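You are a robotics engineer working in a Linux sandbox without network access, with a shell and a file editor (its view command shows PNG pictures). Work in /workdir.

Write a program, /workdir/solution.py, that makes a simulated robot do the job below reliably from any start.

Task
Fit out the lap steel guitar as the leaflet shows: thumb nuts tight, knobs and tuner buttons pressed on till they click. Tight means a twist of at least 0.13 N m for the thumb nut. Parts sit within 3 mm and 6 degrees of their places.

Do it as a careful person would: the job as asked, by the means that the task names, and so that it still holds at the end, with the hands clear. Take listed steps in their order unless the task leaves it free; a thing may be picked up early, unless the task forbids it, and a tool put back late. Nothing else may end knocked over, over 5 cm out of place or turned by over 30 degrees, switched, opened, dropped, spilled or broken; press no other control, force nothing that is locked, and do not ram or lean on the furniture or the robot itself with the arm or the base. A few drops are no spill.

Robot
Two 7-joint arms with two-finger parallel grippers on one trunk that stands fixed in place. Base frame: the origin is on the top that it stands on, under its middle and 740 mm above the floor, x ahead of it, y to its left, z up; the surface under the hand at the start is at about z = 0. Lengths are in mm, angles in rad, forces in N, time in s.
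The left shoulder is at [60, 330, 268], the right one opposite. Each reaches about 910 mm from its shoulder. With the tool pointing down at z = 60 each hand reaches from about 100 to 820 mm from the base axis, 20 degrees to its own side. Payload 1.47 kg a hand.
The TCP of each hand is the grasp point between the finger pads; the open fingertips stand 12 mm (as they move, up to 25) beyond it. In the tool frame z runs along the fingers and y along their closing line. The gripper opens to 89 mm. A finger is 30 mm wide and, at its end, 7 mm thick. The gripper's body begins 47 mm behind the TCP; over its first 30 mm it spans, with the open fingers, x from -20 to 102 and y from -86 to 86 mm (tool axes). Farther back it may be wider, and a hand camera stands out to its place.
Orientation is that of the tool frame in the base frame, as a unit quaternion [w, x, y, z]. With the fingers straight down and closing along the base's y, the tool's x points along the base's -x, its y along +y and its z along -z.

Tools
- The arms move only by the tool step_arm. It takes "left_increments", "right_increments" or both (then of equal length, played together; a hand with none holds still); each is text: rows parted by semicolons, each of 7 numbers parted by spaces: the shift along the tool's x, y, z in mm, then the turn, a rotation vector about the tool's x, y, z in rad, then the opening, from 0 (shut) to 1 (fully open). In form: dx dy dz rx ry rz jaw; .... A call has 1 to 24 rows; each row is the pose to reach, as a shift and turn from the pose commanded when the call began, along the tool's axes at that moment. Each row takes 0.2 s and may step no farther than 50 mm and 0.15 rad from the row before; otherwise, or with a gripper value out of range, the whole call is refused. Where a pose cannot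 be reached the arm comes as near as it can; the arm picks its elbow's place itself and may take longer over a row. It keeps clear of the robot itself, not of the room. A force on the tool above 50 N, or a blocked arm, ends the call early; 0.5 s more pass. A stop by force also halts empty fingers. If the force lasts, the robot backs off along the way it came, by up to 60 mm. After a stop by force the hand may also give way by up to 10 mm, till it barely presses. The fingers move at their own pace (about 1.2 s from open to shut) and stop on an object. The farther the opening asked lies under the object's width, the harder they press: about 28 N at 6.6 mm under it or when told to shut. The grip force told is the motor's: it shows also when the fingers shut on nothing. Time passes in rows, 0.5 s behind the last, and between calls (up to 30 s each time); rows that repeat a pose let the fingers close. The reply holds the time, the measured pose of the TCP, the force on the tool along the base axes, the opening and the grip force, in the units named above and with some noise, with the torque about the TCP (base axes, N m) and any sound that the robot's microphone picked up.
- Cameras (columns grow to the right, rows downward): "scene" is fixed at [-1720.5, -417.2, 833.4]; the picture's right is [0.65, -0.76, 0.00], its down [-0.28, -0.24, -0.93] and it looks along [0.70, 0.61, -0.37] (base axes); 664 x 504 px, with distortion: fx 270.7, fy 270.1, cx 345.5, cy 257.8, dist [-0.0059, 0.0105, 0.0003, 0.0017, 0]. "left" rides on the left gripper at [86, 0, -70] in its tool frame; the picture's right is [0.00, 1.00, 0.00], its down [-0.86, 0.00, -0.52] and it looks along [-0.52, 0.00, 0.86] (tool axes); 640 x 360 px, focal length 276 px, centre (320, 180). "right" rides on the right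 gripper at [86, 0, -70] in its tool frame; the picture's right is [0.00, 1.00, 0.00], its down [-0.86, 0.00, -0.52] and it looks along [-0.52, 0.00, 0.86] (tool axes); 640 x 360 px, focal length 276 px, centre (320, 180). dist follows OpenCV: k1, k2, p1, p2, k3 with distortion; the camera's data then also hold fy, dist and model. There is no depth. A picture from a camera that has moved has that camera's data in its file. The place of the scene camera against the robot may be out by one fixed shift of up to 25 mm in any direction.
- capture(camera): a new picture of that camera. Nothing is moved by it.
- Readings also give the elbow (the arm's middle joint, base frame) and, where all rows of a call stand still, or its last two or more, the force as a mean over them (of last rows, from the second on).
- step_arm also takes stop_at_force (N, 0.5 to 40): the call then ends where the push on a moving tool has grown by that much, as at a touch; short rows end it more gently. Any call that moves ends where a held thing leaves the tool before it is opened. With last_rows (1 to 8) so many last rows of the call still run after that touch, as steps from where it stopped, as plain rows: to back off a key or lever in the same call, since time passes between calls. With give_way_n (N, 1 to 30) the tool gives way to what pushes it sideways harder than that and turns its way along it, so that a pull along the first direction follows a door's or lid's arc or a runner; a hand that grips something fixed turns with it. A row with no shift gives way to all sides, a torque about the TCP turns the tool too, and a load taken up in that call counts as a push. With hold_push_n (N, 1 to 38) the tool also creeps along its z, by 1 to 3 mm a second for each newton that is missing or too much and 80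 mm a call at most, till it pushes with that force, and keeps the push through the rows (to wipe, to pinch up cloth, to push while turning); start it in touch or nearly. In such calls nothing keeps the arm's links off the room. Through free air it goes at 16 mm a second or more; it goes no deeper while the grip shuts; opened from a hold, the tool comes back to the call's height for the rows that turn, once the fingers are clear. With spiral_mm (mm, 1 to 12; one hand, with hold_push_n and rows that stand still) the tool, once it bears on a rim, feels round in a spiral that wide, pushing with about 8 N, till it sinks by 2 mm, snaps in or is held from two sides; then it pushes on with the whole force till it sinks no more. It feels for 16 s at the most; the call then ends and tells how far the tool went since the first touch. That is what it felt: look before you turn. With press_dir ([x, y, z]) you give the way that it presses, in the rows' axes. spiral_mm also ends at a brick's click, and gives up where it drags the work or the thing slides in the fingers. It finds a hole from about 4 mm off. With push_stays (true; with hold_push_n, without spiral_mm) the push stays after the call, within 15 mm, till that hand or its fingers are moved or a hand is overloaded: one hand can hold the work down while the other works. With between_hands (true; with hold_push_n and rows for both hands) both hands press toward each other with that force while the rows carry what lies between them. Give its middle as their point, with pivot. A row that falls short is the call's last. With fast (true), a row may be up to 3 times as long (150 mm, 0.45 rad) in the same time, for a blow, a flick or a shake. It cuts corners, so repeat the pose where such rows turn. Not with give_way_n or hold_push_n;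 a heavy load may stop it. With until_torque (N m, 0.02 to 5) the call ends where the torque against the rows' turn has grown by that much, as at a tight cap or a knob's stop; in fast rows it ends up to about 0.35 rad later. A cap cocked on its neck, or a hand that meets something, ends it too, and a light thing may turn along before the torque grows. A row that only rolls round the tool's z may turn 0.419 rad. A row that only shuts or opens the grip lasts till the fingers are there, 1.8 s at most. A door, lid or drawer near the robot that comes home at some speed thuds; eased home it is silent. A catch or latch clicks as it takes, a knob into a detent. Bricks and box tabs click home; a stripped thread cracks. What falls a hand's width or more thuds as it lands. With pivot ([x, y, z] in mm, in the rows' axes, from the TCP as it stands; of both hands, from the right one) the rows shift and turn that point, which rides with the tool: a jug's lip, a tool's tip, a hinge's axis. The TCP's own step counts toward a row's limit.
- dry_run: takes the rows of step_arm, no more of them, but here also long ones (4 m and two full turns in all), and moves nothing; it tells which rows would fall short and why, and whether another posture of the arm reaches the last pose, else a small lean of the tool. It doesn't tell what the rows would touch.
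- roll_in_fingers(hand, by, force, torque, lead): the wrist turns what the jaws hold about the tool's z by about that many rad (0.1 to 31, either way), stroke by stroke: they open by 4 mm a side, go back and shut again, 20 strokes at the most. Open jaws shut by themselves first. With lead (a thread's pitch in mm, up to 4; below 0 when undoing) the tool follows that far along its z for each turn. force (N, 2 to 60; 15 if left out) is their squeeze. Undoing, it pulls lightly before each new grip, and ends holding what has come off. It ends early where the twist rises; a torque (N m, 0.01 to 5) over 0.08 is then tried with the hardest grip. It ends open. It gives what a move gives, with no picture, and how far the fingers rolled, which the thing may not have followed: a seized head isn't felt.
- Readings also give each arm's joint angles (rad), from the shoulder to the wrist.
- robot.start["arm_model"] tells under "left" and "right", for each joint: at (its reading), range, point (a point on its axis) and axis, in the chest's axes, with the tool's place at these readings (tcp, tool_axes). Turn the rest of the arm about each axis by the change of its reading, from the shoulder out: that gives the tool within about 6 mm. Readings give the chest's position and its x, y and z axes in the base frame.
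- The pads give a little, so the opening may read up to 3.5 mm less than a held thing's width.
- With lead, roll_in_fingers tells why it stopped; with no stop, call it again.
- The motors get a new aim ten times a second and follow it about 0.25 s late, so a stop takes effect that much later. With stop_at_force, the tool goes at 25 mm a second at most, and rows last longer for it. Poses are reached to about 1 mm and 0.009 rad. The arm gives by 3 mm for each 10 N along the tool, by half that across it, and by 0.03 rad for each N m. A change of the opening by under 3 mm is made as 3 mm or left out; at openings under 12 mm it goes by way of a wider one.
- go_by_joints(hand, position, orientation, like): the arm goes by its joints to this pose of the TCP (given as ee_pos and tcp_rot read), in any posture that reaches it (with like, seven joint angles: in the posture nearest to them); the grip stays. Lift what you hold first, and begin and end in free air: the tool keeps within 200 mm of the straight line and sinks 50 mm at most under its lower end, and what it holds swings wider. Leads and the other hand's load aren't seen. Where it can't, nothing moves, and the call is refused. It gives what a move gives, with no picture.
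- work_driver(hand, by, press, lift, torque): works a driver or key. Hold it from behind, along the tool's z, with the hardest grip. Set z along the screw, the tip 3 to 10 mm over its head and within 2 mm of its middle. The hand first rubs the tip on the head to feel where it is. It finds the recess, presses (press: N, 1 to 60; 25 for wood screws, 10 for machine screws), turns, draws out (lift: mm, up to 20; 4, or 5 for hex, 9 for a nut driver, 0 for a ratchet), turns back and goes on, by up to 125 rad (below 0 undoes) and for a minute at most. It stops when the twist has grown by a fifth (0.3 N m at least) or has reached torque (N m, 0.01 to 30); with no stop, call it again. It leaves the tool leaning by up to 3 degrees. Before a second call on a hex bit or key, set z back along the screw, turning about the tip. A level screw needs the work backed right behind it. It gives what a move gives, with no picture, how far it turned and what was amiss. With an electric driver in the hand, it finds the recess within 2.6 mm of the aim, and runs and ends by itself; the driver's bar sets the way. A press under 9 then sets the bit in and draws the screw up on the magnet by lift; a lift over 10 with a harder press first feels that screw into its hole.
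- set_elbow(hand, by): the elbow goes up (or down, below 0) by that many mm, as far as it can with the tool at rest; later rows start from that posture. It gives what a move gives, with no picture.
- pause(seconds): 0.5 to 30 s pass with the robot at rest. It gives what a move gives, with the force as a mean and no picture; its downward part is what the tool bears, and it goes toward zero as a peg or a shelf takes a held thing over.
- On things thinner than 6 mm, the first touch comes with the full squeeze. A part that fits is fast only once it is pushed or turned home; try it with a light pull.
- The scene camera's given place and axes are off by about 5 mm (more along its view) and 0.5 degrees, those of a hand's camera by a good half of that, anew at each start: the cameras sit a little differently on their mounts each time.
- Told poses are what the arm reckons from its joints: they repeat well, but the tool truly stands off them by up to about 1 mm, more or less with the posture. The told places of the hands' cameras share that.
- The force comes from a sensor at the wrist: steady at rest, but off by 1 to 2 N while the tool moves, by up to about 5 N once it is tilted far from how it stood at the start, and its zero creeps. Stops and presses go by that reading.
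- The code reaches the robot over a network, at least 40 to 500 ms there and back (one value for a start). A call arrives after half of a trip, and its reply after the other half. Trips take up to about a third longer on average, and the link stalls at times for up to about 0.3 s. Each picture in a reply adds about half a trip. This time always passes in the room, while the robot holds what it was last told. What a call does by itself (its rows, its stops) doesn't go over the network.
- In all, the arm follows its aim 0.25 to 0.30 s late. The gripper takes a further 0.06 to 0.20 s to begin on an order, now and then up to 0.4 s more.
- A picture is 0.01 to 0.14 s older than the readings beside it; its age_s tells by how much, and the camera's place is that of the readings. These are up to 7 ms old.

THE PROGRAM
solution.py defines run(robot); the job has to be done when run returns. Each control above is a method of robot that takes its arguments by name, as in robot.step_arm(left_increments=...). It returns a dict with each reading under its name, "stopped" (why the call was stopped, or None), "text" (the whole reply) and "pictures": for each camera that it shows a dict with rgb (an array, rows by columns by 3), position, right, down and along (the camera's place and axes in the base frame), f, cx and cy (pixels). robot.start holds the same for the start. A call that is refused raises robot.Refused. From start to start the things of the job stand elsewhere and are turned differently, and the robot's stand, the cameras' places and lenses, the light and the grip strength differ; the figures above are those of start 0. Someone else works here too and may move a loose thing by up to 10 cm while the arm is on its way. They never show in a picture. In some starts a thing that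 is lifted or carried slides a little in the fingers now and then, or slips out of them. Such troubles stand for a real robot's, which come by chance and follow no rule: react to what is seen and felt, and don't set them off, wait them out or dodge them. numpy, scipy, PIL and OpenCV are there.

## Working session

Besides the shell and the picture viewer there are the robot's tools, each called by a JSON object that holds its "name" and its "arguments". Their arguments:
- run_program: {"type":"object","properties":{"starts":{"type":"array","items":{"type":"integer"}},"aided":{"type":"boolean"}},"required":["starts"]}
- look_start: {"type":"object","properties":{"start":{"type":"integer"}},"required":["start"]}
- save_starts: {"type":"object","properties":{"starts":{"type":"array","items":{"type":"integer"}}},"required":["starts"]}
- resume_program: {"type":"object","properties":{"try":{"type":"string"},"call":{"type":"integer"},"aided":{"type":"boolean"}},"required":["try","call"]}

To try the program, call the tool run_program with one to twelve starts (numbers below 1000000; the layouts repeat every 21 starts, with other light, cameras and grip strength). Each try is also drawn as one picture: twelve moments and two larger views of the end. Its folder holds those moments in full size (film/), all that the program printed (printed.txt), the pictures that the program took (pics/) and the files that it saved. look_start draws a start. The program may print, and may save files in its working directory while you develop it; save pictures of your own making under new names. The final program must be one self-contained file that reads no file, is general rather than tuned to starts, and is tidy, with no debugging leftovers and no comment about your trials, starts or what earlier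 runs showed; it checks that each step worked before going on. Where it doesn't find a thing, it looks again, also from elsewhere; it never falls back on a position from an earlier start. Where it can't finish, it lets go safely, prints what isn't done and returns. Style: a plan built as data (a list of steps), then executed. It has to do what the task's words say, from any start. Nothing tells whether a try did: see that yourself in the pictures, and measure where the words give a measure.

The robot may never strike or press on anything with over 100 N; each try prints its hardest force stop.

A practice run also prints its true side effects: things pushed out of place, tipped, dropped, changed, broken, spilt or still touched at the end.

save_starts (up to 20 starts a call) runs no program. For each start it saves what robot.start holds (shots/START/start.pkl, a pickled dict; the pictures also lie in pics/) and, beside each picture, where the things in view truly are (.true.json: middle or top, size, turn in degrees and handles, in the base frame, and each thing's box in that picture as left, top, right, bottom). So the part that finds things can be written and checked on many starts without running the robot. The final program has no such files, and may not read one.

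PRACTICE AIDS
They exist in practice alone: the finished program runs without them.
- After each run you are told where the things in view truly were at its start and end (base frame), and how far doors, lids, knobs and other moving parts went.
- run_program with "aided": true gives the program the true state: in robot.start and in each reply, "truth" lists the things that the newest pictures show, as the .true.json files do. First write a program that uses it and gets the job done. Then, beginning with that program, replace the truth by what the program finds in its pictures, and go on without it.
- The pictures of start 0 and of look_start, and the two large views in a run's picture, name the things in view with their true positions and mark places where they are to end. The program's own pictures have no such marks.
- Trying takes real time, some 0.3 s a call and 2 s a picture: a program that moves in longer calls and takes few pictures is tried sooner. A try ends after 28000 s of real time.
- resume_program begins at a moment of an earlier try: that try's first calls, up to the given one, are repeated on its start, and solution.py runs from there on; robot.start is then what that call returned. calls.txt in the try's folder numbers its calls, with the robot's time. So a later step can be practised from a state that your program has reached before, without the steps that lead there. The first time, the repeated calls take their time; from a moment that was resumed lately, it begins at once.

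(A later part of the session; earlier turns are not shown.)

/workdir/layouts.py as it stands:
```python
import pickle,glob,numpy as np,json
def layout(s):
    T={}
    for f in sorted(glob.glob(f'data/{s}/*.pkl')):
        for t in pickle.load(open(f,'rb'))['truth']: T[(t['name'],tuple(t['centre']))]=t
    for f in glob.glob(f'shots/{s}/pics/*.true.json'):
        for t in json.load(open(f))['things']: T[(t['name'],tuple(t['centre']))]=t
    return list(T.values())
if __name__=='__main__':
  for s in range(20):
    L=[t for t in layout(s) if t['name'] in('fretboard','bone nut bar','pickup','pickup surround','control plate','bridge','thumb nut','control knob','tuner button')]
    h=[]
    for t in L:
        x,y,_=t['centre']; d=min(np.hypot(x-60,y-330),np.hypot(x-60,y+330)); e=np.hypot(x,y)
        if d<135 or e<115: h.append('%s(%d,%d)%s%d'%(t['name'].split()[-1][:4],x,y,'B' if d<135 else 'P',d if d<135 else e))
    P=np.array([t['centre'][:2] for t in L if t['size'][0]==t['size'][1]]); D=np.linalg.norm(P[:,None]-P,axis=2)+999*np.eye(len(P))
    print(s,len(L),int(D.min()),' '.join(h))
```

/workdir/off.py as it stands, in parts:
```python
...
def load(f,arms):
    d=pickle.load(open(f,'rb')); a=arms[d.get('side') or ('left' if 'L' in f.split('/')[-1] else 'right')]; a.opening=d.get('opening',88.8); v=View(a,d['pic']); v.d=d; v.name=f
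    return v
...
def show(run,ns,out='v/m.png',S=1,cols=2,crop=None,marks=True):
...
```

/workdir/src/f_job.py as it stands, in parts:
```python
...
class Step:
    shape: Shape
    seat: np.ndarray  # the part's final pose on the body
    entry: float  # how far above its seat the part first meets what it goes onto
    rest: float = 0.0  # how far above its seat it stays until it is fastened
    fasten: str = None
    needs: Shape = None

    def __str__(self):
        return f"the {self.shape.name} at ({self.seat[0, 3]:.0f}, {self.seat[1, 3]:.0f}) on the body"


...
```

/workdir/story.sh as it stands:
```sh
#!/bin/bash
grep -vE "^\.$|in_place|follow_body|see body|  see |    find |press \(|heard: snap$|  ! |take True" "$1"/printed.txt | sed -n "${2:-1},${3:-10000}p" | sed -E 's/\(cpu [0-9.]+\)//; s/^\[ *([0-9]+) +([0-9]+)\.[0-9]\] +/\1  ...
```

{"name": "run_program", "arguments": {"starts": [5,11,16,8], "aided": true}}

```text
start 5: the program ran to its end; ended at 880 s after 539 calls; force stops 0; side effects: none; picture: runs/034_start5/film.png
truly, at the start (base frame, mm): fretboard middle [260.0, 235.0, 15.0], turned -90.0 degrees; pickup middle [226.0, -26.0, 15.0], turned 6.0 degrees; pickup surround middle [217.0, -164.0, 5.0], turned -5.0 degrees; control plate middle [114.0, -66.0, 14.0], turned -112.0 degrees; control knob middle [178.0, -77.0, 9.0], turned -84.0 degrees; lap steel body middle [372.0, 55.0, 30.0], turned -90.0 degrees; long batten rest middle [260.0, 235.0, 6.0], turned -90.0 degrees; leaflet middle [593.0, 114.0, 133.0], turned -97.0 degrees; short batten rest middle [114.0, -66.0, 6.0], turned -112.0 degrees
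truly, at the end (base frame, mm): fretboard middle [372.0, 88.0, 43.0], turned -90.0 degrees; pickup middle [372.0, -218.0, 41.0], turned -90.0 degrees; pickup surround middle [372.0, -218.0, 45.0], turned 90.0 degrees; control plate middle [436.0, -192.0, 42.0], turned 90.0 degrees; bridge middle [373.0, -282.0, 49.0], turned 90.0 degrees; thumb nut middle [342.0, -282.0, 63.0], turned 66.0 degrees; thumb nut middle [224.0, -152.0, 8.0], turned 1.0 degrees; control knob middle [436.0, -162.0, 54.0], turned -109.0 degrees; control knob middle [178.0, -77.0, 9.0], turned -84.0 degrees; tuner button middle [140.0, 142.0, 10.0], turned -67.0 degrees; packet of strings middle [330.0, 570.0, 9.0], turned -82.0 degrees; tin of wax middle [330.0, -470.0, 16.0], turned -90.0 degrees; long batten rest middle [260.0, 235.0, 6.0], turned -90.0 degrees; banded pack of coasters middle [340.0, 870.0, 12.0], turned -90.0 degrees
------------------------------------------------------------------------------------------------------------------------------------------------------------------------------------------------------------------------------------------------------------------------------------------------------------------------------------------------------------------------------------------------------------------------------------------------------------------------------------------------------------------------------------------------------------------------------------------------------------------------------------------------------------------------------------------------------------------------------------------------------------------------------------------------------------------------------------------------------------------------------------------------------------------------------------------------------------------------------------------------------------------------------------------------------------------------------------------------------------------------------------------------------------------------------------------------------------------------------------------------------------------------------------------------------------------------------------------------------------------------------------------------------------------------------------------------------------------------------------------------------------------------------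----------------------------------------------------------------------------------------------------------------------------------------------------------------------------------------------------------------------------------------------------------------------------------------------------------------------------------------------------------------------------------------------------------------------------------------------------------------------------------------------------------------------------------------------------------------------------------------------------------------------------------------------------------------------------------------------------------------------------------------------------------------------------------------------------------------------------------------------------------------------------------------------------------------------------------------------------------------------------------------------------------------------------------------
[536  879.5] end; real 907 s

start 11: the program ran to its end; ended at 2201 s after 961 calls; force stops 0; side effects: none; picture: runs/034_start11/film.png
truly, at the start (base frame, mm): fretboard middle [260.0, 235.0, 15.0], turned -90.0 degrees; bone nut bar middle [140.0, -30.0, 12.0], turned 10.0 degrees; pickup middle [231.0, -36.0, 15.0], turned 6.0 degrees; pickup surround middle [250.0, -139.0, 5.0], turned -1.0 degrees; control plate middle [163.0, -157.0, 14.0], turned -74.0 degrees; lap steel body middle [372.0, 55.0, 30.0], turned -90.0 degrees; leaflet middle [600.0, 64.0, 133.0], turned -88.0 degrees; tin of wax middle [330.0, -470.0, 16.0], turned -90.0 degrees; packet of strings middle [330.0, 570.0, 9.0], turned -82.0 degrees
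truly, at the end (base frame, mm): fretboard middle [372.0, 89.0, 43.0], turned -90.0 degrees; pickup middle [373.0, -217.0, 46.0], turned 91.0 degrees; pickup surround middle [254.0, -52.0, 5.0], turned 0.0 degrees; control plate middle [390.0, -154.0, 46.0], turned -90.0 degrees; bridge middle [264.0, -241.0, 9.0], turned 168.0 degrees; thumb nut middle [95.0, -179.0, 7.0], turned -80.0 degrees; thumb nut middle [268.0, -376.0, 7.0], turned -104.0 degrees; control knob middle [184.0, -11.0, 9.0], turned -118.0 degrees; control knob middle [111.0, -80.0, 9.0], turned -137.0 degrees; tuner button middle [108.0, 131.0, 10.0], turned -55.0 degrees; short batten rest middle [147.0, -160.0, 6.0], turned -54.0 degrees; tin of wax middle [330.0, -470.0, 16.0], turned -90.0 degrees; packet of strings middle [330.0, 570.0, 9.0], turned -82.0 degrees; lap steel body middle [372.0, 56.0, 30.0], turned -90.0 degrees; long batten rest middle [260.0, 234.0, 6.0], turned -90.0 degrees; banded pack of coasters middle [340.0, 870.0, 12.0], turned -90.0 degrees
------------------------------------------------------------------------------------------------------------------------------------------------------------------------------------------------------------------------------------------------------------------------------------------------------------------------------------------------------------------------------------------------------------------------------------------------------------------------------------------------------------------------------------------------------------------------------------------------------------------------------------------------------------------------------------------------------------------------------------------------------------------------------------------------------------------------------------------------------------------------------------------------------------------------------------------------------------------------------------------------------------------------------------------------------------------------------------------------------------------------------------------------------------------------------------------------------------------------------------------------------------------------------------------------------------------------------------------------------------------------------------------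---------------------------------------------------------------------------------------------------------------------------------------------------------------------------------------------------------------------------------------------------------------------------------------------------------------------------------------------------------------------------------------------------------------------------------------------------------------------------------------------------------------------------------------------------------------------------------------------------------------------------------------------------------------------------------------------------------------------------------------------------------------------------------------------------------------------------------------------------------------------------------------------------------------------------------------------------------------------------------------------------------------------------------------------------------------------------------------------------------------------------------------------------------------------------
[960 2200.7] end; real 2137 s

start 16: the program ran to its end; ended at 1074 s after 659 calls; force stops 0; side effects: none; picture: runs/034_start16/film.png
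truly, at the start (base frame, mm): fretboard middle [260.0, 135.0, 15.0], turned -90.0 degrees; bone nut bar middle [150.0, -58.0, 12.0], turned 0.0 degrees; pickup middle [248.0, -147.0, 15.0], turned -11.0 degrees; pickup surround middle [214.0, -272.0, 5.0], turned -5.0 degrees; control plate middle [108.0, -224.0, 14.0], turned -97.0 degrees; bridge middle [248.0, -401.0, 9.0], turned 9.0 degrees; thumb nut middle [193.0, -348.0, 7.0], turned -103.0 degrees; control knob middle [195.0, -91.0, 9.0], turned -84.0 degrees; control knob middle [189.0, -150.0, 9.0], turned -71.0 degrees; tuner button middle [68.0, 227.0, 10.0], turned -70.0 degrees; tuner button middle [78.0, 166.0, 10.0], turned -72.0 degrees; tuner button middle [99.0, 69.0, 10.0], turned -84.0 degrees; tuner button middle [150.0, 1.0, 10.0], turned -109.0 degrees; tuner button middle [109.0, 33.0, 10.0], turned -57.0 degrees; tuner button middle [154.0, 82.0, 10.0], turned -99.0 degrees; leaflet middle [601.0, -71.0, 133.0], turned -86.0 degrees
truly, at the end (base frame, mm): fretboard middle [372.0, -12.0, 43.0], turned -90.0 degrees; bone nut bar middle [372.0, 200.0, 44.0], turned 90.0 degrees; pickup middle [372.0, -318.0, 41.0], turned 90.0 degrees; pickup surround middle [372.0, -318.0, 45.0], turned -90.0 degrees; control plate middle [436.0, -292.0, 42.0], turned -90.0 degrees; bridge middle [372.0, -382.0, 49.0], turned -90.0 degrees; thumb nut middle [342.0, -382.0, 63.0], turned 91.0 degrees; thumb nut middle [139.0, -378.0, 7.0], turned -119.0 degrees; control knob middle [69.0, -95.0, 11.0], turned 46.0 degrees; control knob middle [436.0, -262.0, 54.0], turned 3.0 degrees; tuner button middle [68.0, 227.0, 10.0], turned -70.0 degrees; tuner button middle [400.0, 312.0, 59.0], turned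 -105.0 degrees; tuner button middle [92.0, 68.0, 10.0], turned -81.0 degrees; tuner button middle [150.0, 1.0, 10.0], turned -109.0 degrees; tuner button middle [109.0, 33.0, 10.0], turned -57.0 degrees; tuner button middle [123.0, 42.0, 8.0], turned 33.0 degrees
-----------------------------------------------------------------------------------------------------------------------------------------------------------------------------------------------------------------------------------------------------------------------------------------------------------------------------------------------------------------------------------------------------------------------------------------------------------------------------------------------------------------------------------------------------------------------------------------------------------------------------------------------------------------------------------------------------------------------------------------------------------------------------------------------------------------------------------------------------------------------------------------------------------------------------------------------------------------------------------------------------------------------------------------------------------------------------------------------------------------------------------------------------------------------------------------------------------------------------------------------------------------------------------------------------------------------------------------------------------------------------------------------------------------------------------------------------------------------------------------------------------------------------------------------------------------------------------------------------------------------------------------------------------------------------------------------------------------------------------------------------------------------------------------------------------------------------------------------------------------------------------------------------------------------------------------------------------------------------------------------------------------------------------------------------------------------------------------------------------------------------------------------------------------------------------------------------------------------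----------------------------------------------------------------------------------------------------------------------------------------------------------------------------------------------------------------------------------------------------------------------------------------------------------------------------------------------
[658 1073.8] end; real 1095 s

start 8: the program ran to its end; ended at 1302 s after 718 calls; force stops 1, the hardest at 50 N; side effects: none; picture: runs/034_start8/film.png
truly, at the start (base frame, mm): fretboard middle [260.0, 135.0, 15.0], turned -90.0 degrees; bone nut bar middle [188.0, -17.0, 12.0], turned 16.0 degrees; pickup middle [258.0, -130.0, 15.0], turned 0.0 degrees; pickup surround middle [214.0, -237.0, 5.0], turned 0.0 degrees; control plate middle [89.0, -133.0, 14.0], turned -68.0 degrees; bridge middle [230.0, -400.0, 9.0], turned 11.0 degrees; leaflet middle [595.0, -1.0, 133.0], turned -87.0 degrees; lap steel body middle [372.0, -45.0, 30.0], turned -90.0 degrees; tin of wax middle [330.0, -570.0, 16.0], turned -90.0 degrees
truly, at the end (base frame, mm): fretboard middle [381.0, 46.0, 43.0], turned -93.0 degrees; bone nut bar middle [391.0, 259.0, 44.0], turned 87.0 degrees; pickup middle [367.0, -259.0, 41.0], turned -93.0 degrees; pickup surround middle [367.0, -259.0, 45.0], turned 87.0 degrees; control plate middle [432.0, -236.0, 42.0], turned -93.0 degrees; bridge middle [363.0, -322.0, 49.0], turned 87.0 degrees; thumb nut middle [183.0, -337.0, 7.0], turned -78.0 degrees; thumb nut middle [333.0, -321.0, 63.0], turned 110.0 degrees; control knob middle [433.0, -206.0, 54.0], turned -10.0 degrees; control knob middle [181.0, -154.0, 9.0], turned -68.0 degrees; tuner button middle [106.0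, 191.0, 10.0], turned -114.0 degrees; tuner button middle [96.0, 142.0, 10.0], turned -83.0 degrees; tuner button middle [425.0, 369.0, 59.0], turned 92.0 degrees; tuner button middle [136.0, 30.0, 10.0], turned -50.0 degrees; tuner button middle [19.0, 100.0, 8.0], turned -70.0 degrees; tin of wax middle [330.0, -570.0, 16.0], turned -90.0 degrees
--------------------------------------------------------------------------------------------------------------------------------------------------------------------------------------------------------------------------------------------------------------------------------------------------------------------------------------------------------------------------------------------------------------------------------------------------------------------------------------------------------------------------------------------------------------------------------------------------------------------------------------------------------------------------------------------------------------------------------------------------------------------------------------------------------------------------------------------------------------------------------------------------------------------------------------------------------------------------------------------------------------------------------------------------------------------------------------------------------------------------------------------------------------------------------------------------------------------------------------------------------------------------------------------------------------------------------------------------------------------------------------------------------------------------------------------------------------------------------------------------------------------------------------------------------------------------------------------------------------------------------------------------------------------------------------------------------------------------------------------------------------------------------------------------------------------------------------------------------------------------------------------------------------------------------------------------------------------------------------------------------------------------------------------------------------------------------------------------------------------------------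-------------------------------------------------------------------------------------------------------------------------------------------------------------------------------------------------------------------------------------------------------------------------------------------------------------------------------------------------------------------------------------------------------------------------------------
[717 1301.9] end; real 1306 s
```

```bash
cd /workdir; grep -E "DROP|Trouble|  ! |  ~ |add |drag_clear|carry_out|HIGH|follow_body|choose|take False|get_ready" runs/034_start8/printed.txt | awk '{ if ($0 ~ /follow_body/) { match($0,/\(([0-9.-]+) ([0-9.-]+)/,m); if ((m[1]-x)^2+(m[2]-y)^2<4) next; x=m[1]; y=m[2] } print }' | grep -v "snap$" | sed -E 's/\(cpu [0-9.]+\)//; s/; the commanded pose.*//; s/ on the body//; s/ F \[.*\]//; s/======.*//' | cut -c1-170 | head -120
```

```text
[ 34   50.5]   choose left fretboard at (260.0 134.3 12.0 y89.9 t0.0) tool (260.0 134.3 34.4 y-90.1 t180.0) lean 0 w 58 open 74  
[ 44   92.5] DROP fretboard share 1.04 (297.4 -11.7 76.8 y89.8 t0.2)
Trouble with the fretboard at (0, 32): the part slipped out of the fingers.
[ 52  105.5]   add fretboard (295.9 -13.0 23.5 y88.1 t8.8) loose 
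[ 52  105.5]   choose NONE 
[ 57  132.0]   ~ step_arm stopped in row 10 (right hand): the force on the tool passed its limit at 50 N (the readings are from after the stop)
[ 58  134.1]   drag_clear fretboard (326.2 4.5 23.5 y88.1 t8.8) 
[ 64  143.8]   add fretboard (297.2 -8.8 23.4 y87.0 t8.5) loose 
[ 64  143.8]   choose NONE 
[ 68  167.0]   drag_clear fretboard (314.7 21.5 23.4 y87.0 t8.5) 
[ 74  175.7]   add fretboard (295.4 -3.2 22.7 y86.6 t7.8) loose 
[ 74  175.7]   choose right fretboard at (295.4 -3.2 22.7 y86.6 t7.8) tool (289.3 -100.2 59.7 y86.6 t145.0) lean 25 w 58 open 67 RELAY 1 
[ 98  226.1]   add fretboard (265.6 127.0 10.3 y86.5 t2.1) loose 
[ 98  226.1]   choose right fretboard at (265.6 127.0 10.3 y86.5 t2.1) tool (265.6 127.1 32.4 y86.5 t180.0) lean 0 w 58 open 74 RELAY 1 
[122  274.1]   add fretboard (259.8 134.6 12.0 y90.0 t0.0) loose 
[122  274.1]   choose right fretboard at (259.8 134.6 12.0 y90.0 t0.0) tool (259.8 134.6 34.4 y90.0 t180.0) lean 0 w 58 open 74  
[133  297.4]   follow_body (377.9 -45.3 0.0 y-2.6 t0.0) err[ -2.1 -59.3   0. ] tilt 0 
[141  309.4]   lower gap 3.82 at (379.4 -12.8 40.0 y87.4 t0.0) off [0.4  1.22]  <<<<< HIGH 
[150  322.1]   lower gap 3.80 at (379.5 -12.8 40.0 y87.4 t0.0) off [0.95 0.5 ]  <<<<< HIGH 
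[151  339.4]   ~ step_arm the right tool went since the first touch: [1.3, -2.9, -2.2]
[154  343.0]   ! follow_body the body is not to be seen
[157  349.4]   follow_body (377.6 -44.8 0.1 y-2.6 t0.0) err[ -2.4 -58.8   0.1] tilt 0 
[159  354.0]   follow_body (365.2 13.9 -0.0 y0.3 t0.0) err[-14.8  -0.1  -0. ] tilt 0 
[161  357.8]   follow_body (379.8 14.1 0.0 y-2.7 t0.0) err[-0.2  0.1  0. ] tilt 0 
Trouble with the fretboard at (0, 32): the fretboard is not in its place.
[167  369.5]   add fretboard (380.5 -15.4 44.2 y86.7 t1.1) loose 
[167  369.5]   choose right fretboard at (380.5 -15.4 44.2 y86.7 t1.1) tool (380.5 -15.3 66.3 y86.7 t180.0) lean 0 w 58 open 74 RELAY 1 
[190  412.4]   add fretboard (259.4 134.4 12.0 y90.2 t0.0) loose 
[190  412.4]   choose right fretboard at (259.4 134.4 12.0 y90.2 t0.0) tool (259.4 134.4 34.4 y-89.8 t180.0) lean 0 w 58 open 74  
[210  452.4]   carry_out the fretboard at (0, 32) True  
[210  452.4]   choose left bone nut bar at (188.0 -16.5 0.0 y105.9 t0.0) tool (188.0 -16.5 41.3 y-74.1 t180.0) lean 0 w 8 open 24  
[223  473.1] DROP bone nut bar share 0.59 (338.8 115.3 76.4 y145.6 t0.2)
Trouble with the bone nut bar at (0, 245): the part slipped out of the fingers.
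[243  506.5]   add bone nut bar (245.8 143.5 6.6 y29.9 t90.7) loose 
[243  506.5]   choose left bone nut bar at (245.8 143.5 6.6 y29.9 t90.7) tool (242.4 149.4 26.9 y-60.1 t145.0) lean 25 w 58 open 74 RELAY 2 
[267  548.9]   add bone nut bar (225.1 -38.7 3.9 y0.2 t91.3) loose 
[267  548.9]   choose right bone nut bar at (225.1 -38.7 3.9 y0.2 t91.3) tool (225.1 -58.6 27.0 y-89.8 t145.0) lean 0 w 58 open 74 RELAY 1 
[294  598.9]   add bone nut bar (250.9 -50.7 0.0 y-0.9 t0.0) loose 
[294  598.9]   choose left bone nut bar at (250.9 -50.7 0.0 y-0.9 t0.0) tool (250.9 -50.7 41.3 y-0.9 t180.0) lean 0 w 8 open 24  
[315  634.0]   carry_out the bone nut bar at (0, 245) True  
[315  634.0]   choose right pickup at (258.7 -129.6 -0.0 y89.4 t0.0) tool (258.7 -129.6 41.9 y89.4 t180.0) lean 0 w 22 open 38  
[326  651.1] DROP pickup share 0.79 (348.6 -223.7 76.5 y17.9 t0.2)
Trouble with the pickup at (0, -273): the part slipped out of the fingers.
[334  660.4]   add pickup (341.6 -206.0 51.6 y9.6 t91.4) loose 
[334  660.4]   choose right pickup at (341.6 -206.0 51.6 y9.6 t91.4) tool (338.3 -186.4 63.9 y99.6 t145.0) lean 0 w 70 open 86 RELAY 1 
[358  700.5]   add pickup (200.5 -51.3 0.0 y134.8 t0.0) loose 
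[358  700.5]   choose right pickup at (200.5 -51.3 0.0 y134.8 t0.0) tool (200.5 -51.3 42.0 y134.8 t180.0) lean 0 w 22 open 38  
[377  733.9]   carry_out the pickup at (0, -273) True  
[377  733.9]   choose right control plate at (89.0 -133.3 12.0 y111.8 t0.0) tool (85.1 -123.6 37.4 y-68.2 t180.0) lean 0 w 28 open 44  
[387  750.3] DROP control plate share 0.62 (310.3 -133.3 96.4 y96.2 t1.0)
Trouble with the control plate at (64, -247): the part slipped out of the fingers.
[395  761.3]   add control plate (274.1 -123.6 0.0 y74.7 t0.0) loose 
[395  761.3]   choose NONE 
[402  786.0]   drag_clear control plate (256.6 -93.3 0.0 y74.7 t0.0) 
[408  796.3]   add control plate (255.8 -92.6 -0.0 y74.8 t0.0) loose 
[408  796.3]   choose right control plate at (255.8 -92.6 -0.0 y74.8 t0.0) tool (258.5 -82.6 25.5 y74.8 t180.0) lean 0 w 28 open 44  
[429  831.2]   carry_out the control plate at (64, -247) True  
[429  831.2]   choose right pickup surround at (214.4 -236.9 0.0 y89.5 t0.0) tool (214.5 -221.2 27.9 y89.5 t170.0) lean 10 w 42 open 58  
[439  845.5] DROP pickup surround share 0.27 (240.8 -216.7 84.0 y69.6 t0.8)
Trouble with the pickup surround at (0, -273): the part slipped out of the fingers.
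[447  854.6]   add pickup surround (236.7 -212.3 -0.0 y61.3 t0.0) loose 
[447  854.6]   choose right pickup surround at (236.7 -212.3 -0.0 y61.3 t0.0) tool (236.7 -212.3 25.6 y-118.7 t180.0) lean 0 w 42 open 58  
[465  887.1]   carry_out the pickup surround at (0, -273) True  
[465  887.1]   choose right bridge at (230.6 -400.1 -0.0 y101.6 t0.0) tool (231.1 -402.5 31.5 y-78.4 t160.0) lean 20 w 26 open 42  
[475  902.7] DROP bridge share 0.58 (311.0 -395.0 81.3 y143.1 t0.6)
Trouble with the bridge at (0, -337): the part slipped out of the fingers.
[483  913.0]   add bridge (306.5 -386.1 0.0 y145.3 t0.0) loose 
[483  913.0]   choose right bridge at (306.5 -386.1 0.0 y145.3 t0.0) tool (306.5 -386.1 16.9 y55.3 t180.0) lean 0 w 84 open 88  
[500  946.0]   lower gap 9.22 at (363.8 -322.9 39.9 y177.2 t0.0) off [ 0.41 -0.47]  <<<<< HIGH 
[508  954.5]   lower gap 19.15 at (363.7 -322.9 40.0 y177.2 t0.0) off [-0.2   0.18]  <<<<< HIGH 
[509  958.2]   ~ step_arm the right tool went since the first touch: [-0.5, -0.9, -10.2] | stopped in row 2 (right hand): it sank and bears again, or is held from two sid
[518  969.7]   lower gap 9.14 at (363.6 -322.9 39.9 y177.2 t0.0) off [ 0.02 -0.51]  <<<<< HIGH 
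[519  973.9]   ~ step_arm the right tool went since the first touch: [-0.7, -0.3, -9.5] | stopped in row 2 (right hand): it sank and bears again, or is held from two side
[522  976.0]   carry_out the bridge at (0, -337) True  
[522  976.0]   choose right thumb nut at (299.1 -485.8 0.0 y0.0 t0.0) tool (299.1 -485.8 29.0 y-30.0 t180.0) lean 0 w 18 open 34  
[530  987.8]   take False opening 34.0 
[537  995.5]   add thumb nut (229.0 -478.8 0.0 y8.3 t0.0) loose 
[537  995.5]   choose right thumb nut at (229.0 -478.8 0.0 y8.3 t0.0) tool (229.0 -478.8 29.0 y-36.7 t180.0) lean 0 w 18 open 34  
[547 1014.1] DROP thumb nut share 0.67 (311.0 -386.0 77.3 y30.7 t0.4)
[548 1015.2]   ~ step_arm heard: thud
Trouble with the thumb nut at (-30, -337): the part slipped out of the fingers.
[555 1023.0]   add thumb nut (311.3 -385.0 0.0 y-0.4 t0.0) loose 
[555 1023.0]   choose right thumb nut at (311.3 -385.0 0.0 y-0.4 t0.0) tool (311.3 -385.0 29.0 y74.6 t180.0) lean 0 w 18 open 34  
[575 1057.8]   choose right control knob at (167.2 -109.4 -0.0 y-0.0 t0.0) tool (167.2 -109.4 30.4 y75.0 t180.0) lean 0 w 23 open 39  
[585 1074.6] DROP control knob share 0.74 (375.0 -156.9 84.8 y-36.9 t0.4)
Trouble with the control knob at (64, -217): the part slipped out of the fingers.
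[593 1084.4]   add control knob (331.0 -207.1 50.7 y157.8 t85.5) loose 
[593 1084.4]   choose right control knob at (331.0 -207.1 50.7 y157.8 t85.5) tool (335.8 -195.3 69.2 y67.9 t155.0) lean 0 w 22 open 38 RELAY 1 
[619 1132.3]   add control knob (255.5 -124.2 0.0 y-13.0 t0.0) loose 
[619 1132.3]   choose right control knob at (255.5 -124.2 0.0 y-13.0 t0.0) tool (255.5 -124.2 30.5 y47.0 t180.0) lean 0 w 23 open 39  
[646 1176.5]   carry_out the control knob at (64, -217) True  
[646 1176.5]   choose left tuner button at (190.6 102.9 0.0 y0.0 t0.0) tool (190.6 102.9 30.0 y-60.0 t180.0) lean 0 w 16 open 32  
[657 1195.5] DROP tuner button share 0.06 (190.9 102.8 75.8 y-0.0 t0.1)
[658 1196.8]   ~ step_arm heard: thud
Trouble with the tuner button at (28, 357): the part slipped out of the fingers.
[681 1242.2]   add tuner button (26.1 102.9 6.7 y-70.6 t85.3) loose 
[681 1242.2]   choose left tuner button at (146.9 124.4 0.0 y-0.0 t0.0) tool (146.9 124.4 30.0 y-165.0 t180.0) lean 0 w 16 open 32  
[712 1292.8]   carry_out the tuner button at (28, 357) True  
```

```bash
cd /workdir; cat > t1.py <<'E'
import pickle,glob,numpy as np,sys
run='runs/034_start8'
for f in sorted(glob.glob(run+'/v*.pkl'))[12:60]:
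    d=pickle.load(open(f,'rb'))
    print(f[-7:-4],[(t['name'][:5],t['centre'],t['yaw'],t['tilt']) for t in d['truth'] or [] if t['name'] in('lap steel body','fretboard','long batten rest')])
E
python3 t1.py | head -34; sed -n 52,60p runs/034_start8/calls.txt; python3 -c "
from off import *
show('034_start8',[48,50,60,62],S=0.8)"
```

```text
032 [('fretb', [260.0, 135.0, 15.0], -90.0, 0), ('long ', [260.0, 135.0, 6.0], -90.0, 0), ('lap s', [372.0, -45.0, 30.0], -90.0, 0)]
034 [('fretb', [260.0, 135.0, 15.0], -90.0, 0), ('long ', [260.0, 135.0, 6.0], -90.0, 0), ('lap s', [372.0, -45.0, 30.0], -90.0, 0)]
037 [('fretb', [260.0, 135.0, 15.0], -90.0, 0), ('long ', [260.0, 135.0, 6.0], -90.0, 0), ('lap s', [372.0, -45.0, 30.0], -90.0, 0)]
041 [('fretb', [260.0, 135.0, 15.0], -90.0, 0), ('lap s', [372.0, -45.0, 30.0], -90.0, 0)]
048 [('fretb', [296.0, -11.0, 27.0], -92.0, 9)]
050 [('fretb', [296.0, -11.0, 27.0], -92.0, 9), ('lap s', [372.0, -45.0, 30.0], -90.0, 0), ('long ', [260.0, 135.0, 6.0], -90.0, 0)]
052 [('fretb', [296.0, -11.0, 27.0], -92.0, 9), ('lap s', [372.0, -45.0, 30.0], -90.0, 0), ('long ', [260.0, 135.0, 6.0], -90.0, 0)]
060 [('fretb', [297.0, -8.0, 26.0], -93.0, 8), ('long ', [260.0, 135.0, 6.0], -90.0, 0), ('lap s', [372.0, -45.0, 30.0], -90.0, 0)]
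062 [('fretb', [297.0, -8.0, 26.0], -93.0, 8), ('lap s', [372.0, -45.0, 30.0], -90.0, 0), ('long ', [260.0, 135.0, 6.0], -90.0, 0)]
064 [('fretb', [297.0, -8.0, 26.0], -93.0, 8), ('lap s', [372.0, -45.0, 30.0], -90.0, 0), ('long ', [260.0, 135.0, 6.0], -90.0, 0)]
070 [('fretb', [295.0, -3.0, 25.0], -93.0, 8), ('lap s', [372.0, -45.0, 30.0], -90.0, 0), ('long ', [260.0, 135.0, 6.0], -90.0, 0)]
072 [('fretb', [295.0, -3.0, 25.0], -93.0, 8), ('long ', [260.0, 135.0, 6.0], -90.0, 0), ('lap s', [372.0, -45.0, 30.0], -90.0, 0)]
074 [('fretb', [295.0, -3.0, 25.0], -93.0, 8), ('long ', [260.0, 135.0, 6.0], -90.0, 0), ('lap s', [372.0, -45.0, 30.0], -90.0, 0)]
077 [('fretb', [295.0, -3.0, 25.0], -93.0, 8), ('lap s', [372.0, -45.0, 30.0], -90.0, 0), ('long ', [260.0, 135.0, 6.0], -90.0, 0)]
081 [('fretb', [295.0, -3.0, 25.0], -93.0, 8), ('lap s', [372.0, -45.0, 30.0], -90.0, 0), ('long ', [260.0, 135.0, 6.0], -90.0, 0)]
084 [('fretb', [300.0, 37.0, 77.0], -95.0, 21), ('lap s', [375.0, -26.0, 30.0], -91.0, 0), ('long ', [260.0, 135.0, 6.0], -90.0, 0)]
094 [('fretb', [266.0, 127.0, 13.0], -93.0, 2), ('long ', [254.0, 208.0, 6.0], -82.0, 0), ('lap s', [380.0, 14.0, 30.0], -93.0, 0)]
096 [('fretb', [266.0, 127.0, 13.0], -93.0, 2), ('long ', [254.0, 208.0, 6.0], -82.0, 0), ('lap s', [380.0, 14.0, 30.0], -93.0, 0)]
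098 [('fretb', [266.0, 127.0, 13.0], -93.0, 2), ('long ', [254.0, 208.0, 6.0], -82.0, 0), ('lap s', [380.0, 14.0, 30.0], -93.0, 0)]
101 [('fretb', [266.0, 127.0, 13.0], -93.0, 2), ('long ', [254.0, 208.0, 6.0], -82.0, 0), ('lap s', [380.0, 14.0, 30.0], -93.0, 0)]
105 [('fretb', [266.0, 127.0, 13.0], -93.0, 2), ('long ', [254.0, 208.0, 6.0], -82.0, 0), ('lap s', [380.0, 14.0, 30.0], -93.0, 0)]
108 [('fretb', [266.0, 128.0, 88.0], -94.0, 2), ('long ', [254.0, 209.0, 6.0], -82.0, 0), ('lap s', [380.0, 14.0, 30.0], -93.0, 0)]
118 [('fretb', [260.0, 135.0, 15.0], -90.0, 0), ('long ', [254.0, 209.0, 6.0], -82.0, 0), ('lap s', [380.0, 14.0, 30.0], -93.0, 0)]
120 [('fretb', [260.0, 135.0, 15.0], -90.0, 0), ('long ', [254.0, 209.0, 6.0], -82.0, 0), ('lap s', [380.0, 14.0, 30.0], -93.0, 0)]
122 [('fretb', [260.0, 135.0, 15.0], -90.0, 0), ('long ', [254.0, 209.0, 6.0], -82.0, 0), ('lap s', [380.0, 14.0, 30.0], -93.0, 0)]
125 [('fretb', [260.0, 135.0, 15.0], -90.0, 0), ('long ', [254.0, 209.0, 6.0], -82.0, 0), ('lap s', [380.0, 14.0, 30.0], -93.0, 0)]
129 [('fretb', [260.0, 135.0, 15.0], -90.0, 0), ('long ', [254.0, 209.0, 6.0], -82.0, 0), ('lap s', [380.0, 14.0, 30.0], -93.0, 0)]
133 [('fretb', [298.0, -13.0, 79.0], -90.0, 0), ('lap s', [380.0, 14.0, 30.0], -93.0, 0), ('long ', [254.0, 209.0, 6.0], -82.0, 0)]
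135 [('fretb', [304.0, -12.0, 79.0], -92.0, 0), ('lap s', [380.0, 14.0, 30.0], -93.0, 0), ('long ', [254.0, 209.0, 6.0], -82.0, 0)]
144 [('fretb', [304.0, -12.0, 79.0], -93.0, 2), ('lap s', [380.0, 14.0, 30.0], -93.0, 0), ('long ', [254.0, 209.0, 6.0], -82.0, 0)]
154 [('fretb', [381.0, -15.0, 47.0], -93.0, 1), ('lap s', [380.0, 14.0, 30.0], -93.0, 0), ('long ', [254.0, 209.0, 6.0], -82.0, 0)]
157 [('fretb', [381.0, -15.0, 47.0], -93.0, 1), ('lap s', [380.0, 14.0, 30.0], -93.0, 0)]
159 [('fretb', [381.0, -15.0, 47.0], -93.0, 1), ('lap s', [380.0, 14.0, 30.0], -93.0, 0), ('long ', [254.0, 209.0, 6.0], -82.0, 0)]
161 [('fretb', [381.0, -15.0, 47.0], -93.0, 1), ('lap s', [380.0, 14.0, 30.0], -93.0, 0)]
52 105.6 s capture
53 121.6 s go_by_joints
54 124.4 s go_by_joints
55 126.3 s go_by_joints
56 129.4 s step_arm
57 132.0 s step_arm
58 134.1 s step_arm
59 136.0 s go_by_joints
60 136.1 s capture
```

View /workdir/v/m.png

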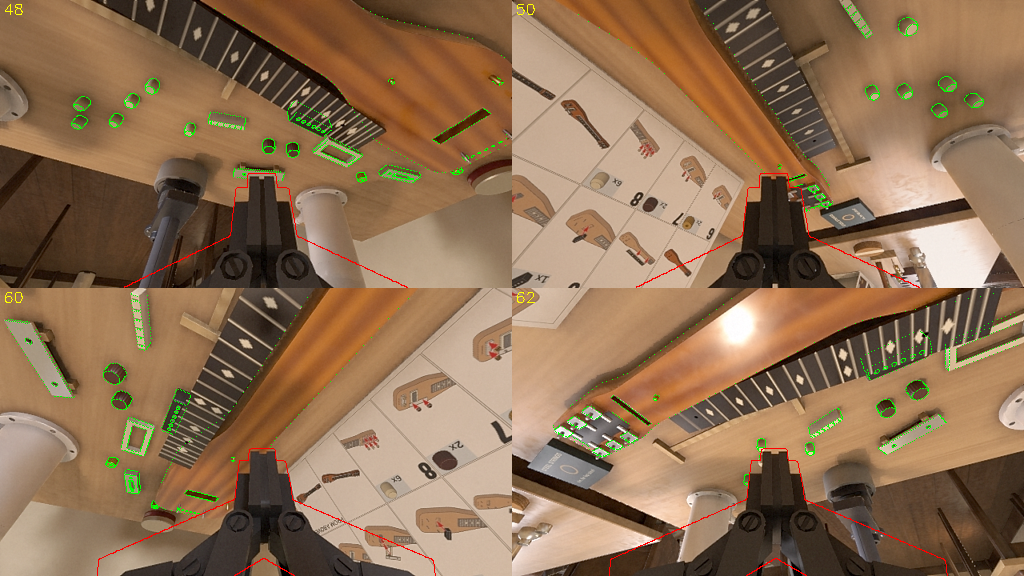

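```bash
cd /workdir; grep -E "DROP|Trouble|  ! |  ~ |add |drag_clear|carry_out|HIGH|choose|take |get_ready|NEIGH" runs/034_start11/printed.txt | grep -v "snap$" | sed -E 's/\(cpu [0-9.]+\)//; s/; the commanded pose.*//; s/ on the body//; s/ F \[.*\]//; s/======.*//; s/^\[ *([0-9]+) +([0-9]+)\.[0-9]\] +/\1 /; s/-0\.0/0/g' | cut -c1-150 | head -130
```

```text
34 choose left fretboard at (259.9 234.8 12.0 y90.0 t0.0) tool (259.9 234.8 34.4 y-90.0 t180.0) lean 0 w 58 open 74  
43 take True opening 58.0 
44 DROP fretboard share 0.85 (296.2 106.5 79.8 y89.7 t0.1)
Trouble with the fretboard at (0, 32): the part slipped out of the fingers.
52 add fretboard (298.3 106.4 22.5 y88.8 t14.0) loose 
52 choose NONE 
58 drag_clear fretboard (280.8 136.7 22.5 y88.8 t14.0) 
76 add fretboard (291.3 125.3 20.8 y87.5 t14.0) loose 
76 choose right fretboard at (291.3 125.3 20.8 y87.5 t14.0) tool (286.1 23.0 42.9 y87.5 t180.0) lean 0 w 57 open 66 RELAY 1 
85 take True opening 57.6 
100 add fretboard (260.1 235.0 12.0 y89.9 t0.0) loose 
100 choose left fretboard at (260.1 235.0 12.0 y89.9 t0.0) tool (260.1 235.0 34.4 y89.9 t180.0) lean 0 w 58 open 74  
111 take True opening 58.0 
120 carry_out the fretboard at (0, 32) True  
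120 choose left bone nut bar at (140.2 -30.4 0.0 y100.6 t0.0) tool (141.4 -30.2 41.6 y10.6 t160.0) lean 20 w 58 open 74  
129 take True opening 58.0 
130 DROP bone nut bar share 0.56 (331.8 139.1 69.4 y44.8 t11.1)
Trouble with the bone nut bar at (0, 245): the part slipped out of the fingers.
138 add bone nut bar (253.4 149.6 6.9 y128.5 t93.0) loose 
138 choose left bone nut bar at (253.4 149.6 6.9 y128.5 t93.0) tool (251.0 147.6 30.2 y-141.5 t155.0) lean -25 w 58 open 74 RELAY 2 
147 take True opening 58.4 
157 lower gap 4.05 at (250.0 38.5 7.5 y0.0 t93.0) off [09 -0.82]  <<<<< HIGH 
Trouble with the bone nut bar at (0, 245): the part met something on its way down.
165 lower gap 3.96 at (250.0 38.5 7.5 y0.0 t93.0) off [ 0.59 -0.11]  <<<<< HIGH 
174 add bone nut bar (249.1 60.5 4.1 y-0.2 t91.0) loose 
174 choose left bone nut bar at (249.1 60.5 4.1 y-0.2 t91.0) tool (249.0 49.0 25.9 y-0.2 t180.0) lean 0 w 23 open 39 RELAY 2 
183 take True opening 22.8 
198 add bone nut bar (249.5 38.4 3.2 y-0.1 t88.7) loose 
198 choose left bone nut bar at (249.5 38.4 3.2 y-0.1 t88.7) tool (249.5 53.9 26.5 y89.9 t155.0) lean 0 w 58 open 74 RELAY 1 
207 take True opening 58.0 
224 add bone nut bar (249.1 53.1 0 y1.6 t0.0) loose 
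224 choose left bone nut bar at (249.1 53.1 0 y1.6 t0.0) tool (249.1 53.1 41.3 y1.6 t180.0) lean 0 w 8 open 24  
233 take True opening 8.1 
243 carry_out the bone nut bar at (0, 245) True  
243 choose right pickup at (230.5 -36.2 -0.1 y95.9 t0.0) tool (230.5 -36.2 41.8 y95.9 t180.0) lean 0 w 22 open 38  
253 take True opening 22.0 
254 DROP pickup share 0.32 (292.4 -84.7 75.7 y64.1 t0.4)
Trouble with the pickup at (0, -273): the part slipped out of the fingers.
274 add pickup (157.0 -91.0 12.1 y143.2 t92.4) loose 
274 NEIGHBOUR control knob (182.7 -66.2 0 y0.0 t0.0) -> (111.4 -80.1 0.0 y0 t0.0) err[ 0.4 -0.1  0. ] tilt 0
274 choose right pickup at (157.0 -91.0 12.1 y143.2 t92.4) tool (168.8 -75.2 24.6 y53.2 t145.0) lean 0 w 70 open 86 RELAY 1 
283 take True opening 70.5 
300 add pickup (250.3 48.7 0.0 y-0.7 t0.0) loose 
300 choose right pickup at (250.3 48.7 0.0 y-0.7 t0.0) tool (250.3 48.7 42.0 y-0.7 t180.0) lean 0 w 22 open 38  
309 take True opening 22.0 
318 carry_out the pickup at (0, -273) True  
318 choose right control plate at (163.3 -155.9 12.0 y106.2 t0.0) tool (157.5 -135.9 37.5 y106.2 t180.0) lean 0 w 28 open 44  
321 get_ready False  shunned 0 
321 choose right control plate at (151.7 -158.5 12.0 y122.6 t0.0) tool (146.1 -149.7 37.5 y-57.4 t180.0) lean 0 w 28 open 44  
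329 take True opening 27.9 
330 DROP control plate share 0.77 (376.3 -174.0 100.4 y95.6 t3.2)
Trouble with the control plate at (64, -247): the part slipped out of the fingers.
338 add control plate (375.0 -175.2 50.3 y95.3 t10.7) loose 
338 choose right control plate at (375.0 -175.2 50.3 y95.3 t10.7) tool (375.7 -181.7 77.1 y-84.7 t145.0) lean 25 w 28 open 44 RELAY 1 
341 NEIGHBOUR pickup surround (250.0 -138.7 0 y88.6 t0.0) -> (218.5 -141.1 0.0 y7.3 t0.0) err[14.5  2.9 -0.5] tilt 0
347 take True opening 27.9 
Trouble with the control plate at (64, -247): there is no free spot on the table.
363 add control plate (374.6 -173.3 50.4 y-84.7 t10.4) loose 
363 choose right control plate at (374.6 -173.3 50.4 y-84.7 t10.4) tool (372.3 -147.2 68.7 y95.3 t180.0) lean 0 w 28 open 44 RELAY 1 
372 take True opening 27.9 
Trouble with the control plate at (64, -247): there is no free spot on the table.
390 add control plate (375.1 -172.8 49.9 y95.7 t10.3) loose 
390 choose right control plate at (375.1 -172.8 49.9 y95.7 t10.3) tool (374.1 -161.9 70.5 y95.7 t128.0) lean -25 w 28 open 44 RELAY 1 
399 take True opening 27.9 
Trouble with the control plate at (64, -247): there is no free spot on the table.
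415 add control plate (375.0 -172.6 50.2 y95.6 t10.1) loose 
415 choose left control plate at (375.0 -172.6 50.2 y95.6 t10.1) tool (372.6 -146.5 68.7 y95.6 t180.0) lean 0 w 28 open 44 RELAY 1 
426 take True opening 27.9 
Trouble with the control plate at (64, -247): there is no free spot on the table.
441 add control plate (375.1 -172.4 48.3 y95.4 t9.3) loose 
441 choose left control plate at (375.1 -172.4 48.3 y95.4 t9.3) tool (377.3 -196.0 80.2 y-84.6 t155.0) lean -25 w 28 open 44 RELAY 1 
450 take True opening 27.9 
Trouble with the control plate at (64, -247): there is no free spot on the table.
459 carry_out the control plate at (64, -247) False  
459 choose right pickup surround at (216.4 -142.1 0.0 y6.8 t0.0) tool (216.4 -142.1 25.7 y6.8 t180.0) lean 0 w 42 open 58  
464 get_ready False  shunned 1 
471 add pickup surround (203.8 -143.4 0.0 y6.8 t0.0) loose 
471 choose right pickup surround at (203.8 -143.4 0.0 y6.8 t0.0) tool (212.5 -142.4 25.7 y-173.2 t180.0) lean 0 w 42 open 58  
480 take True opening 42.0 
481 DROP pickup surround share 0.50 (279.0 -153.9 80.2 y-76.6 t0.2)
Trouble with the pickup surround at (0, -273): the part slipped out of the fingers.
489 add pickup surround (228.7 -162.8 0.0 y-59.4 t0.0) loose 
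489 choose right pickup surround at (228.7 -162.8 0.0 y-59.4 t0.0) tool (228.7 -162.8 25.7 y120.6 t180.0) lean 0 w 42 open 58  
498 take True opening 42.0 
504 lower gap 18.79 at (371.9 -217.8 40.3 y179.9 t0.0) off [1.02 1.19]  <<<<< HIGH 
511 lower gap 18.90 at (371.7 -217.9 40.2 y179.9 t0.0) off [ 0.36 06]  <<<<< HIGH 
512 ~ step_arm the right tool went since the first touch: [1.8, -1.3, 0.0]
519 lower gap 18.83 at (371.9 -218.3 40.3 y179.9 t0.0) off [1.56 0.45]  <<<<< HIGH 
520 ~ step_arm the right tool went since the first touch: [-2.1, -0.7, 0.0]
527 lower gap 18.92 at (371.9 -218.1 40.2 y179.9 t0.0) off [0.49 0.5 ]  <<<<< HIGH 
528 ~ step_arm the right tool went since the first touch: [-2.4, 1.7, -0.4]
Trouble with the pickup surround at (0, -273): the pickup surround does not go onto its seat.
545 add pickup surround (249.8 -50.2 0.0 y-90.1 t0.0) loose 
545 choose right pickup surround at (249.8 -50.2 0.0 y-90.1 t0.0) tool (249.8 -50.2 25.7 y89.9 t180.0) lean 0 w 42 open 58  
554 take True opening 42.0 
560 lower gap 18.69 at (371.8 -218.1 40.3 y179.9 t0.0) off [0.84 0.38]  <<<<< HIGH 
567 lower gap 19.09 at (371.9 -218.1 40.3 y179.9 t0.0) off [0.41 0.07]  <<<<< HIGH 
568 ~ step_arm the right tool went since the first touch: [0.6, 2.1, -0.5]
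575 lower gap 18.89 at (371.8 -218.0 40.3 y179.9 t0.0) off [0.79 0.45]  <<<<< HIGH 
576 ~ step_arm the right tool went since the first touch: [-0.1, 1.7, -0.5]
583 lower gap 19.08 at (372.0 -218.1 40.3 y179.9 t0.0) off [0.78 0.09]  <<<<< HIGH 
584 ~ step_arm the right tool went since the first touch: [2.5, -0.8, 0.0]
Trouble with the pickup surround at (0, -273): the pickup surround does not go onto its seat.
601 add pickup surround (250.0 -50.0 0.0 y90.3 t0.0) loose 
601 choose right pickup surround at (250.0 -50.0 0.0 y90.3 t0.0) tool (250.0 -50.0 25.7 y-89.7 t180.0) lean 0 w 42 open 58  
610 take True opening 42.0 
617 lower gap 18.88 at (371.8 -218.3 40.2 y179.9 t0.0) off [ 0.47 -0.43]  <<<<< HIGH 
624 lower gap 19.22 at (371.9 -218.0 40.2 y179.9 t0.0) off [0.75 0.48]  <<<<< HIGH 
625 ~ step_arm the right tool went since the first touch: [0.8, -2.7, 0.0]
632 lower gap 19.00 at (371.8 -218.2 40.3 y179.9 t0.0) off [ 0.06 05]  <<<<< HIGH 
633 ~ step_arm the right tool went since the first touch: [0.0, -2.8, 0.1]
640 lower gap 18.66 at (371.9 -218.1 40.5 y179.9 t0.0) off [0.33 0.33]  <<<<< HIGH 
641 ~ step_arm the right tool went since the first touch: [-0.4, -2.9, -0.1]
Trouble with the pickup surround at (0, -273): the pickup surround does not go onto its seat.
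658 add pickup surround (249.4 -49.9 0.0 y-89.8 t0.0) loose 
658 choose left pickup surround at (249.4 -49.9 0.0 y-89.8 t0.0) tool (249.4 -49.9 25.7 y-89.8 t180.0) lean 0 w 42 open 58  
669 take True opening 42.0 
675 lower gap 18.68 at (371.7 -217.8 40.2 y-0.1 t0.0) off [ 0.42 -0.45]  <<<<< HIGH 
682 lower gap 19.15 at (371.6 -218.0 40.0 y-0.1 t0.0) off [ 0.49 -0.34]  <<<<< HIGH 
683 ~ step_arm the left tool went since the first touch: [0.4, -3.1, 0.0]
690 lower gap 18.98 at (371.8 -217.9 40.0 y-0.1 t0.0) off [0.75 0.65]  <<<<< HIGH 
691 ~ step_arm the left tool went since the first touch: [-0.3, -3.4, 0.1]
698 lower gap 19.23 at (371.7 -218.0 39.9 y-0.1 t0.0) off [-0.25 -0.76]  <<<<< HIGH 
699 ~ step_arm the left tool went since the first touch: [1.0, -2.6, 0.1]
Trouble with the pickup surround at (0, -273): the pickup surround does not go onto its seat.
715 add pickup surround (250.2 -50.2 0 y89.9 t0.0) loose 
715 choose left pickup surround at (250.2 -50.2 0 y89.9 t0.0) tool (250.2 -50.2 25.6 y89.9 t180.0) lean 0 w 42 open 58  
724 take True opening 42.0 
731 lower gap 19.05 at (371.8 -218.1 40.0 y0 t0.0) off [ 0.32 -0.18]  <<<<< HIGH 
738 lower gap 18.85 at (371.9 -217.9 40.1 y0 t0.0) off [0.46 0.24]  <<<<< HIGH 
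```

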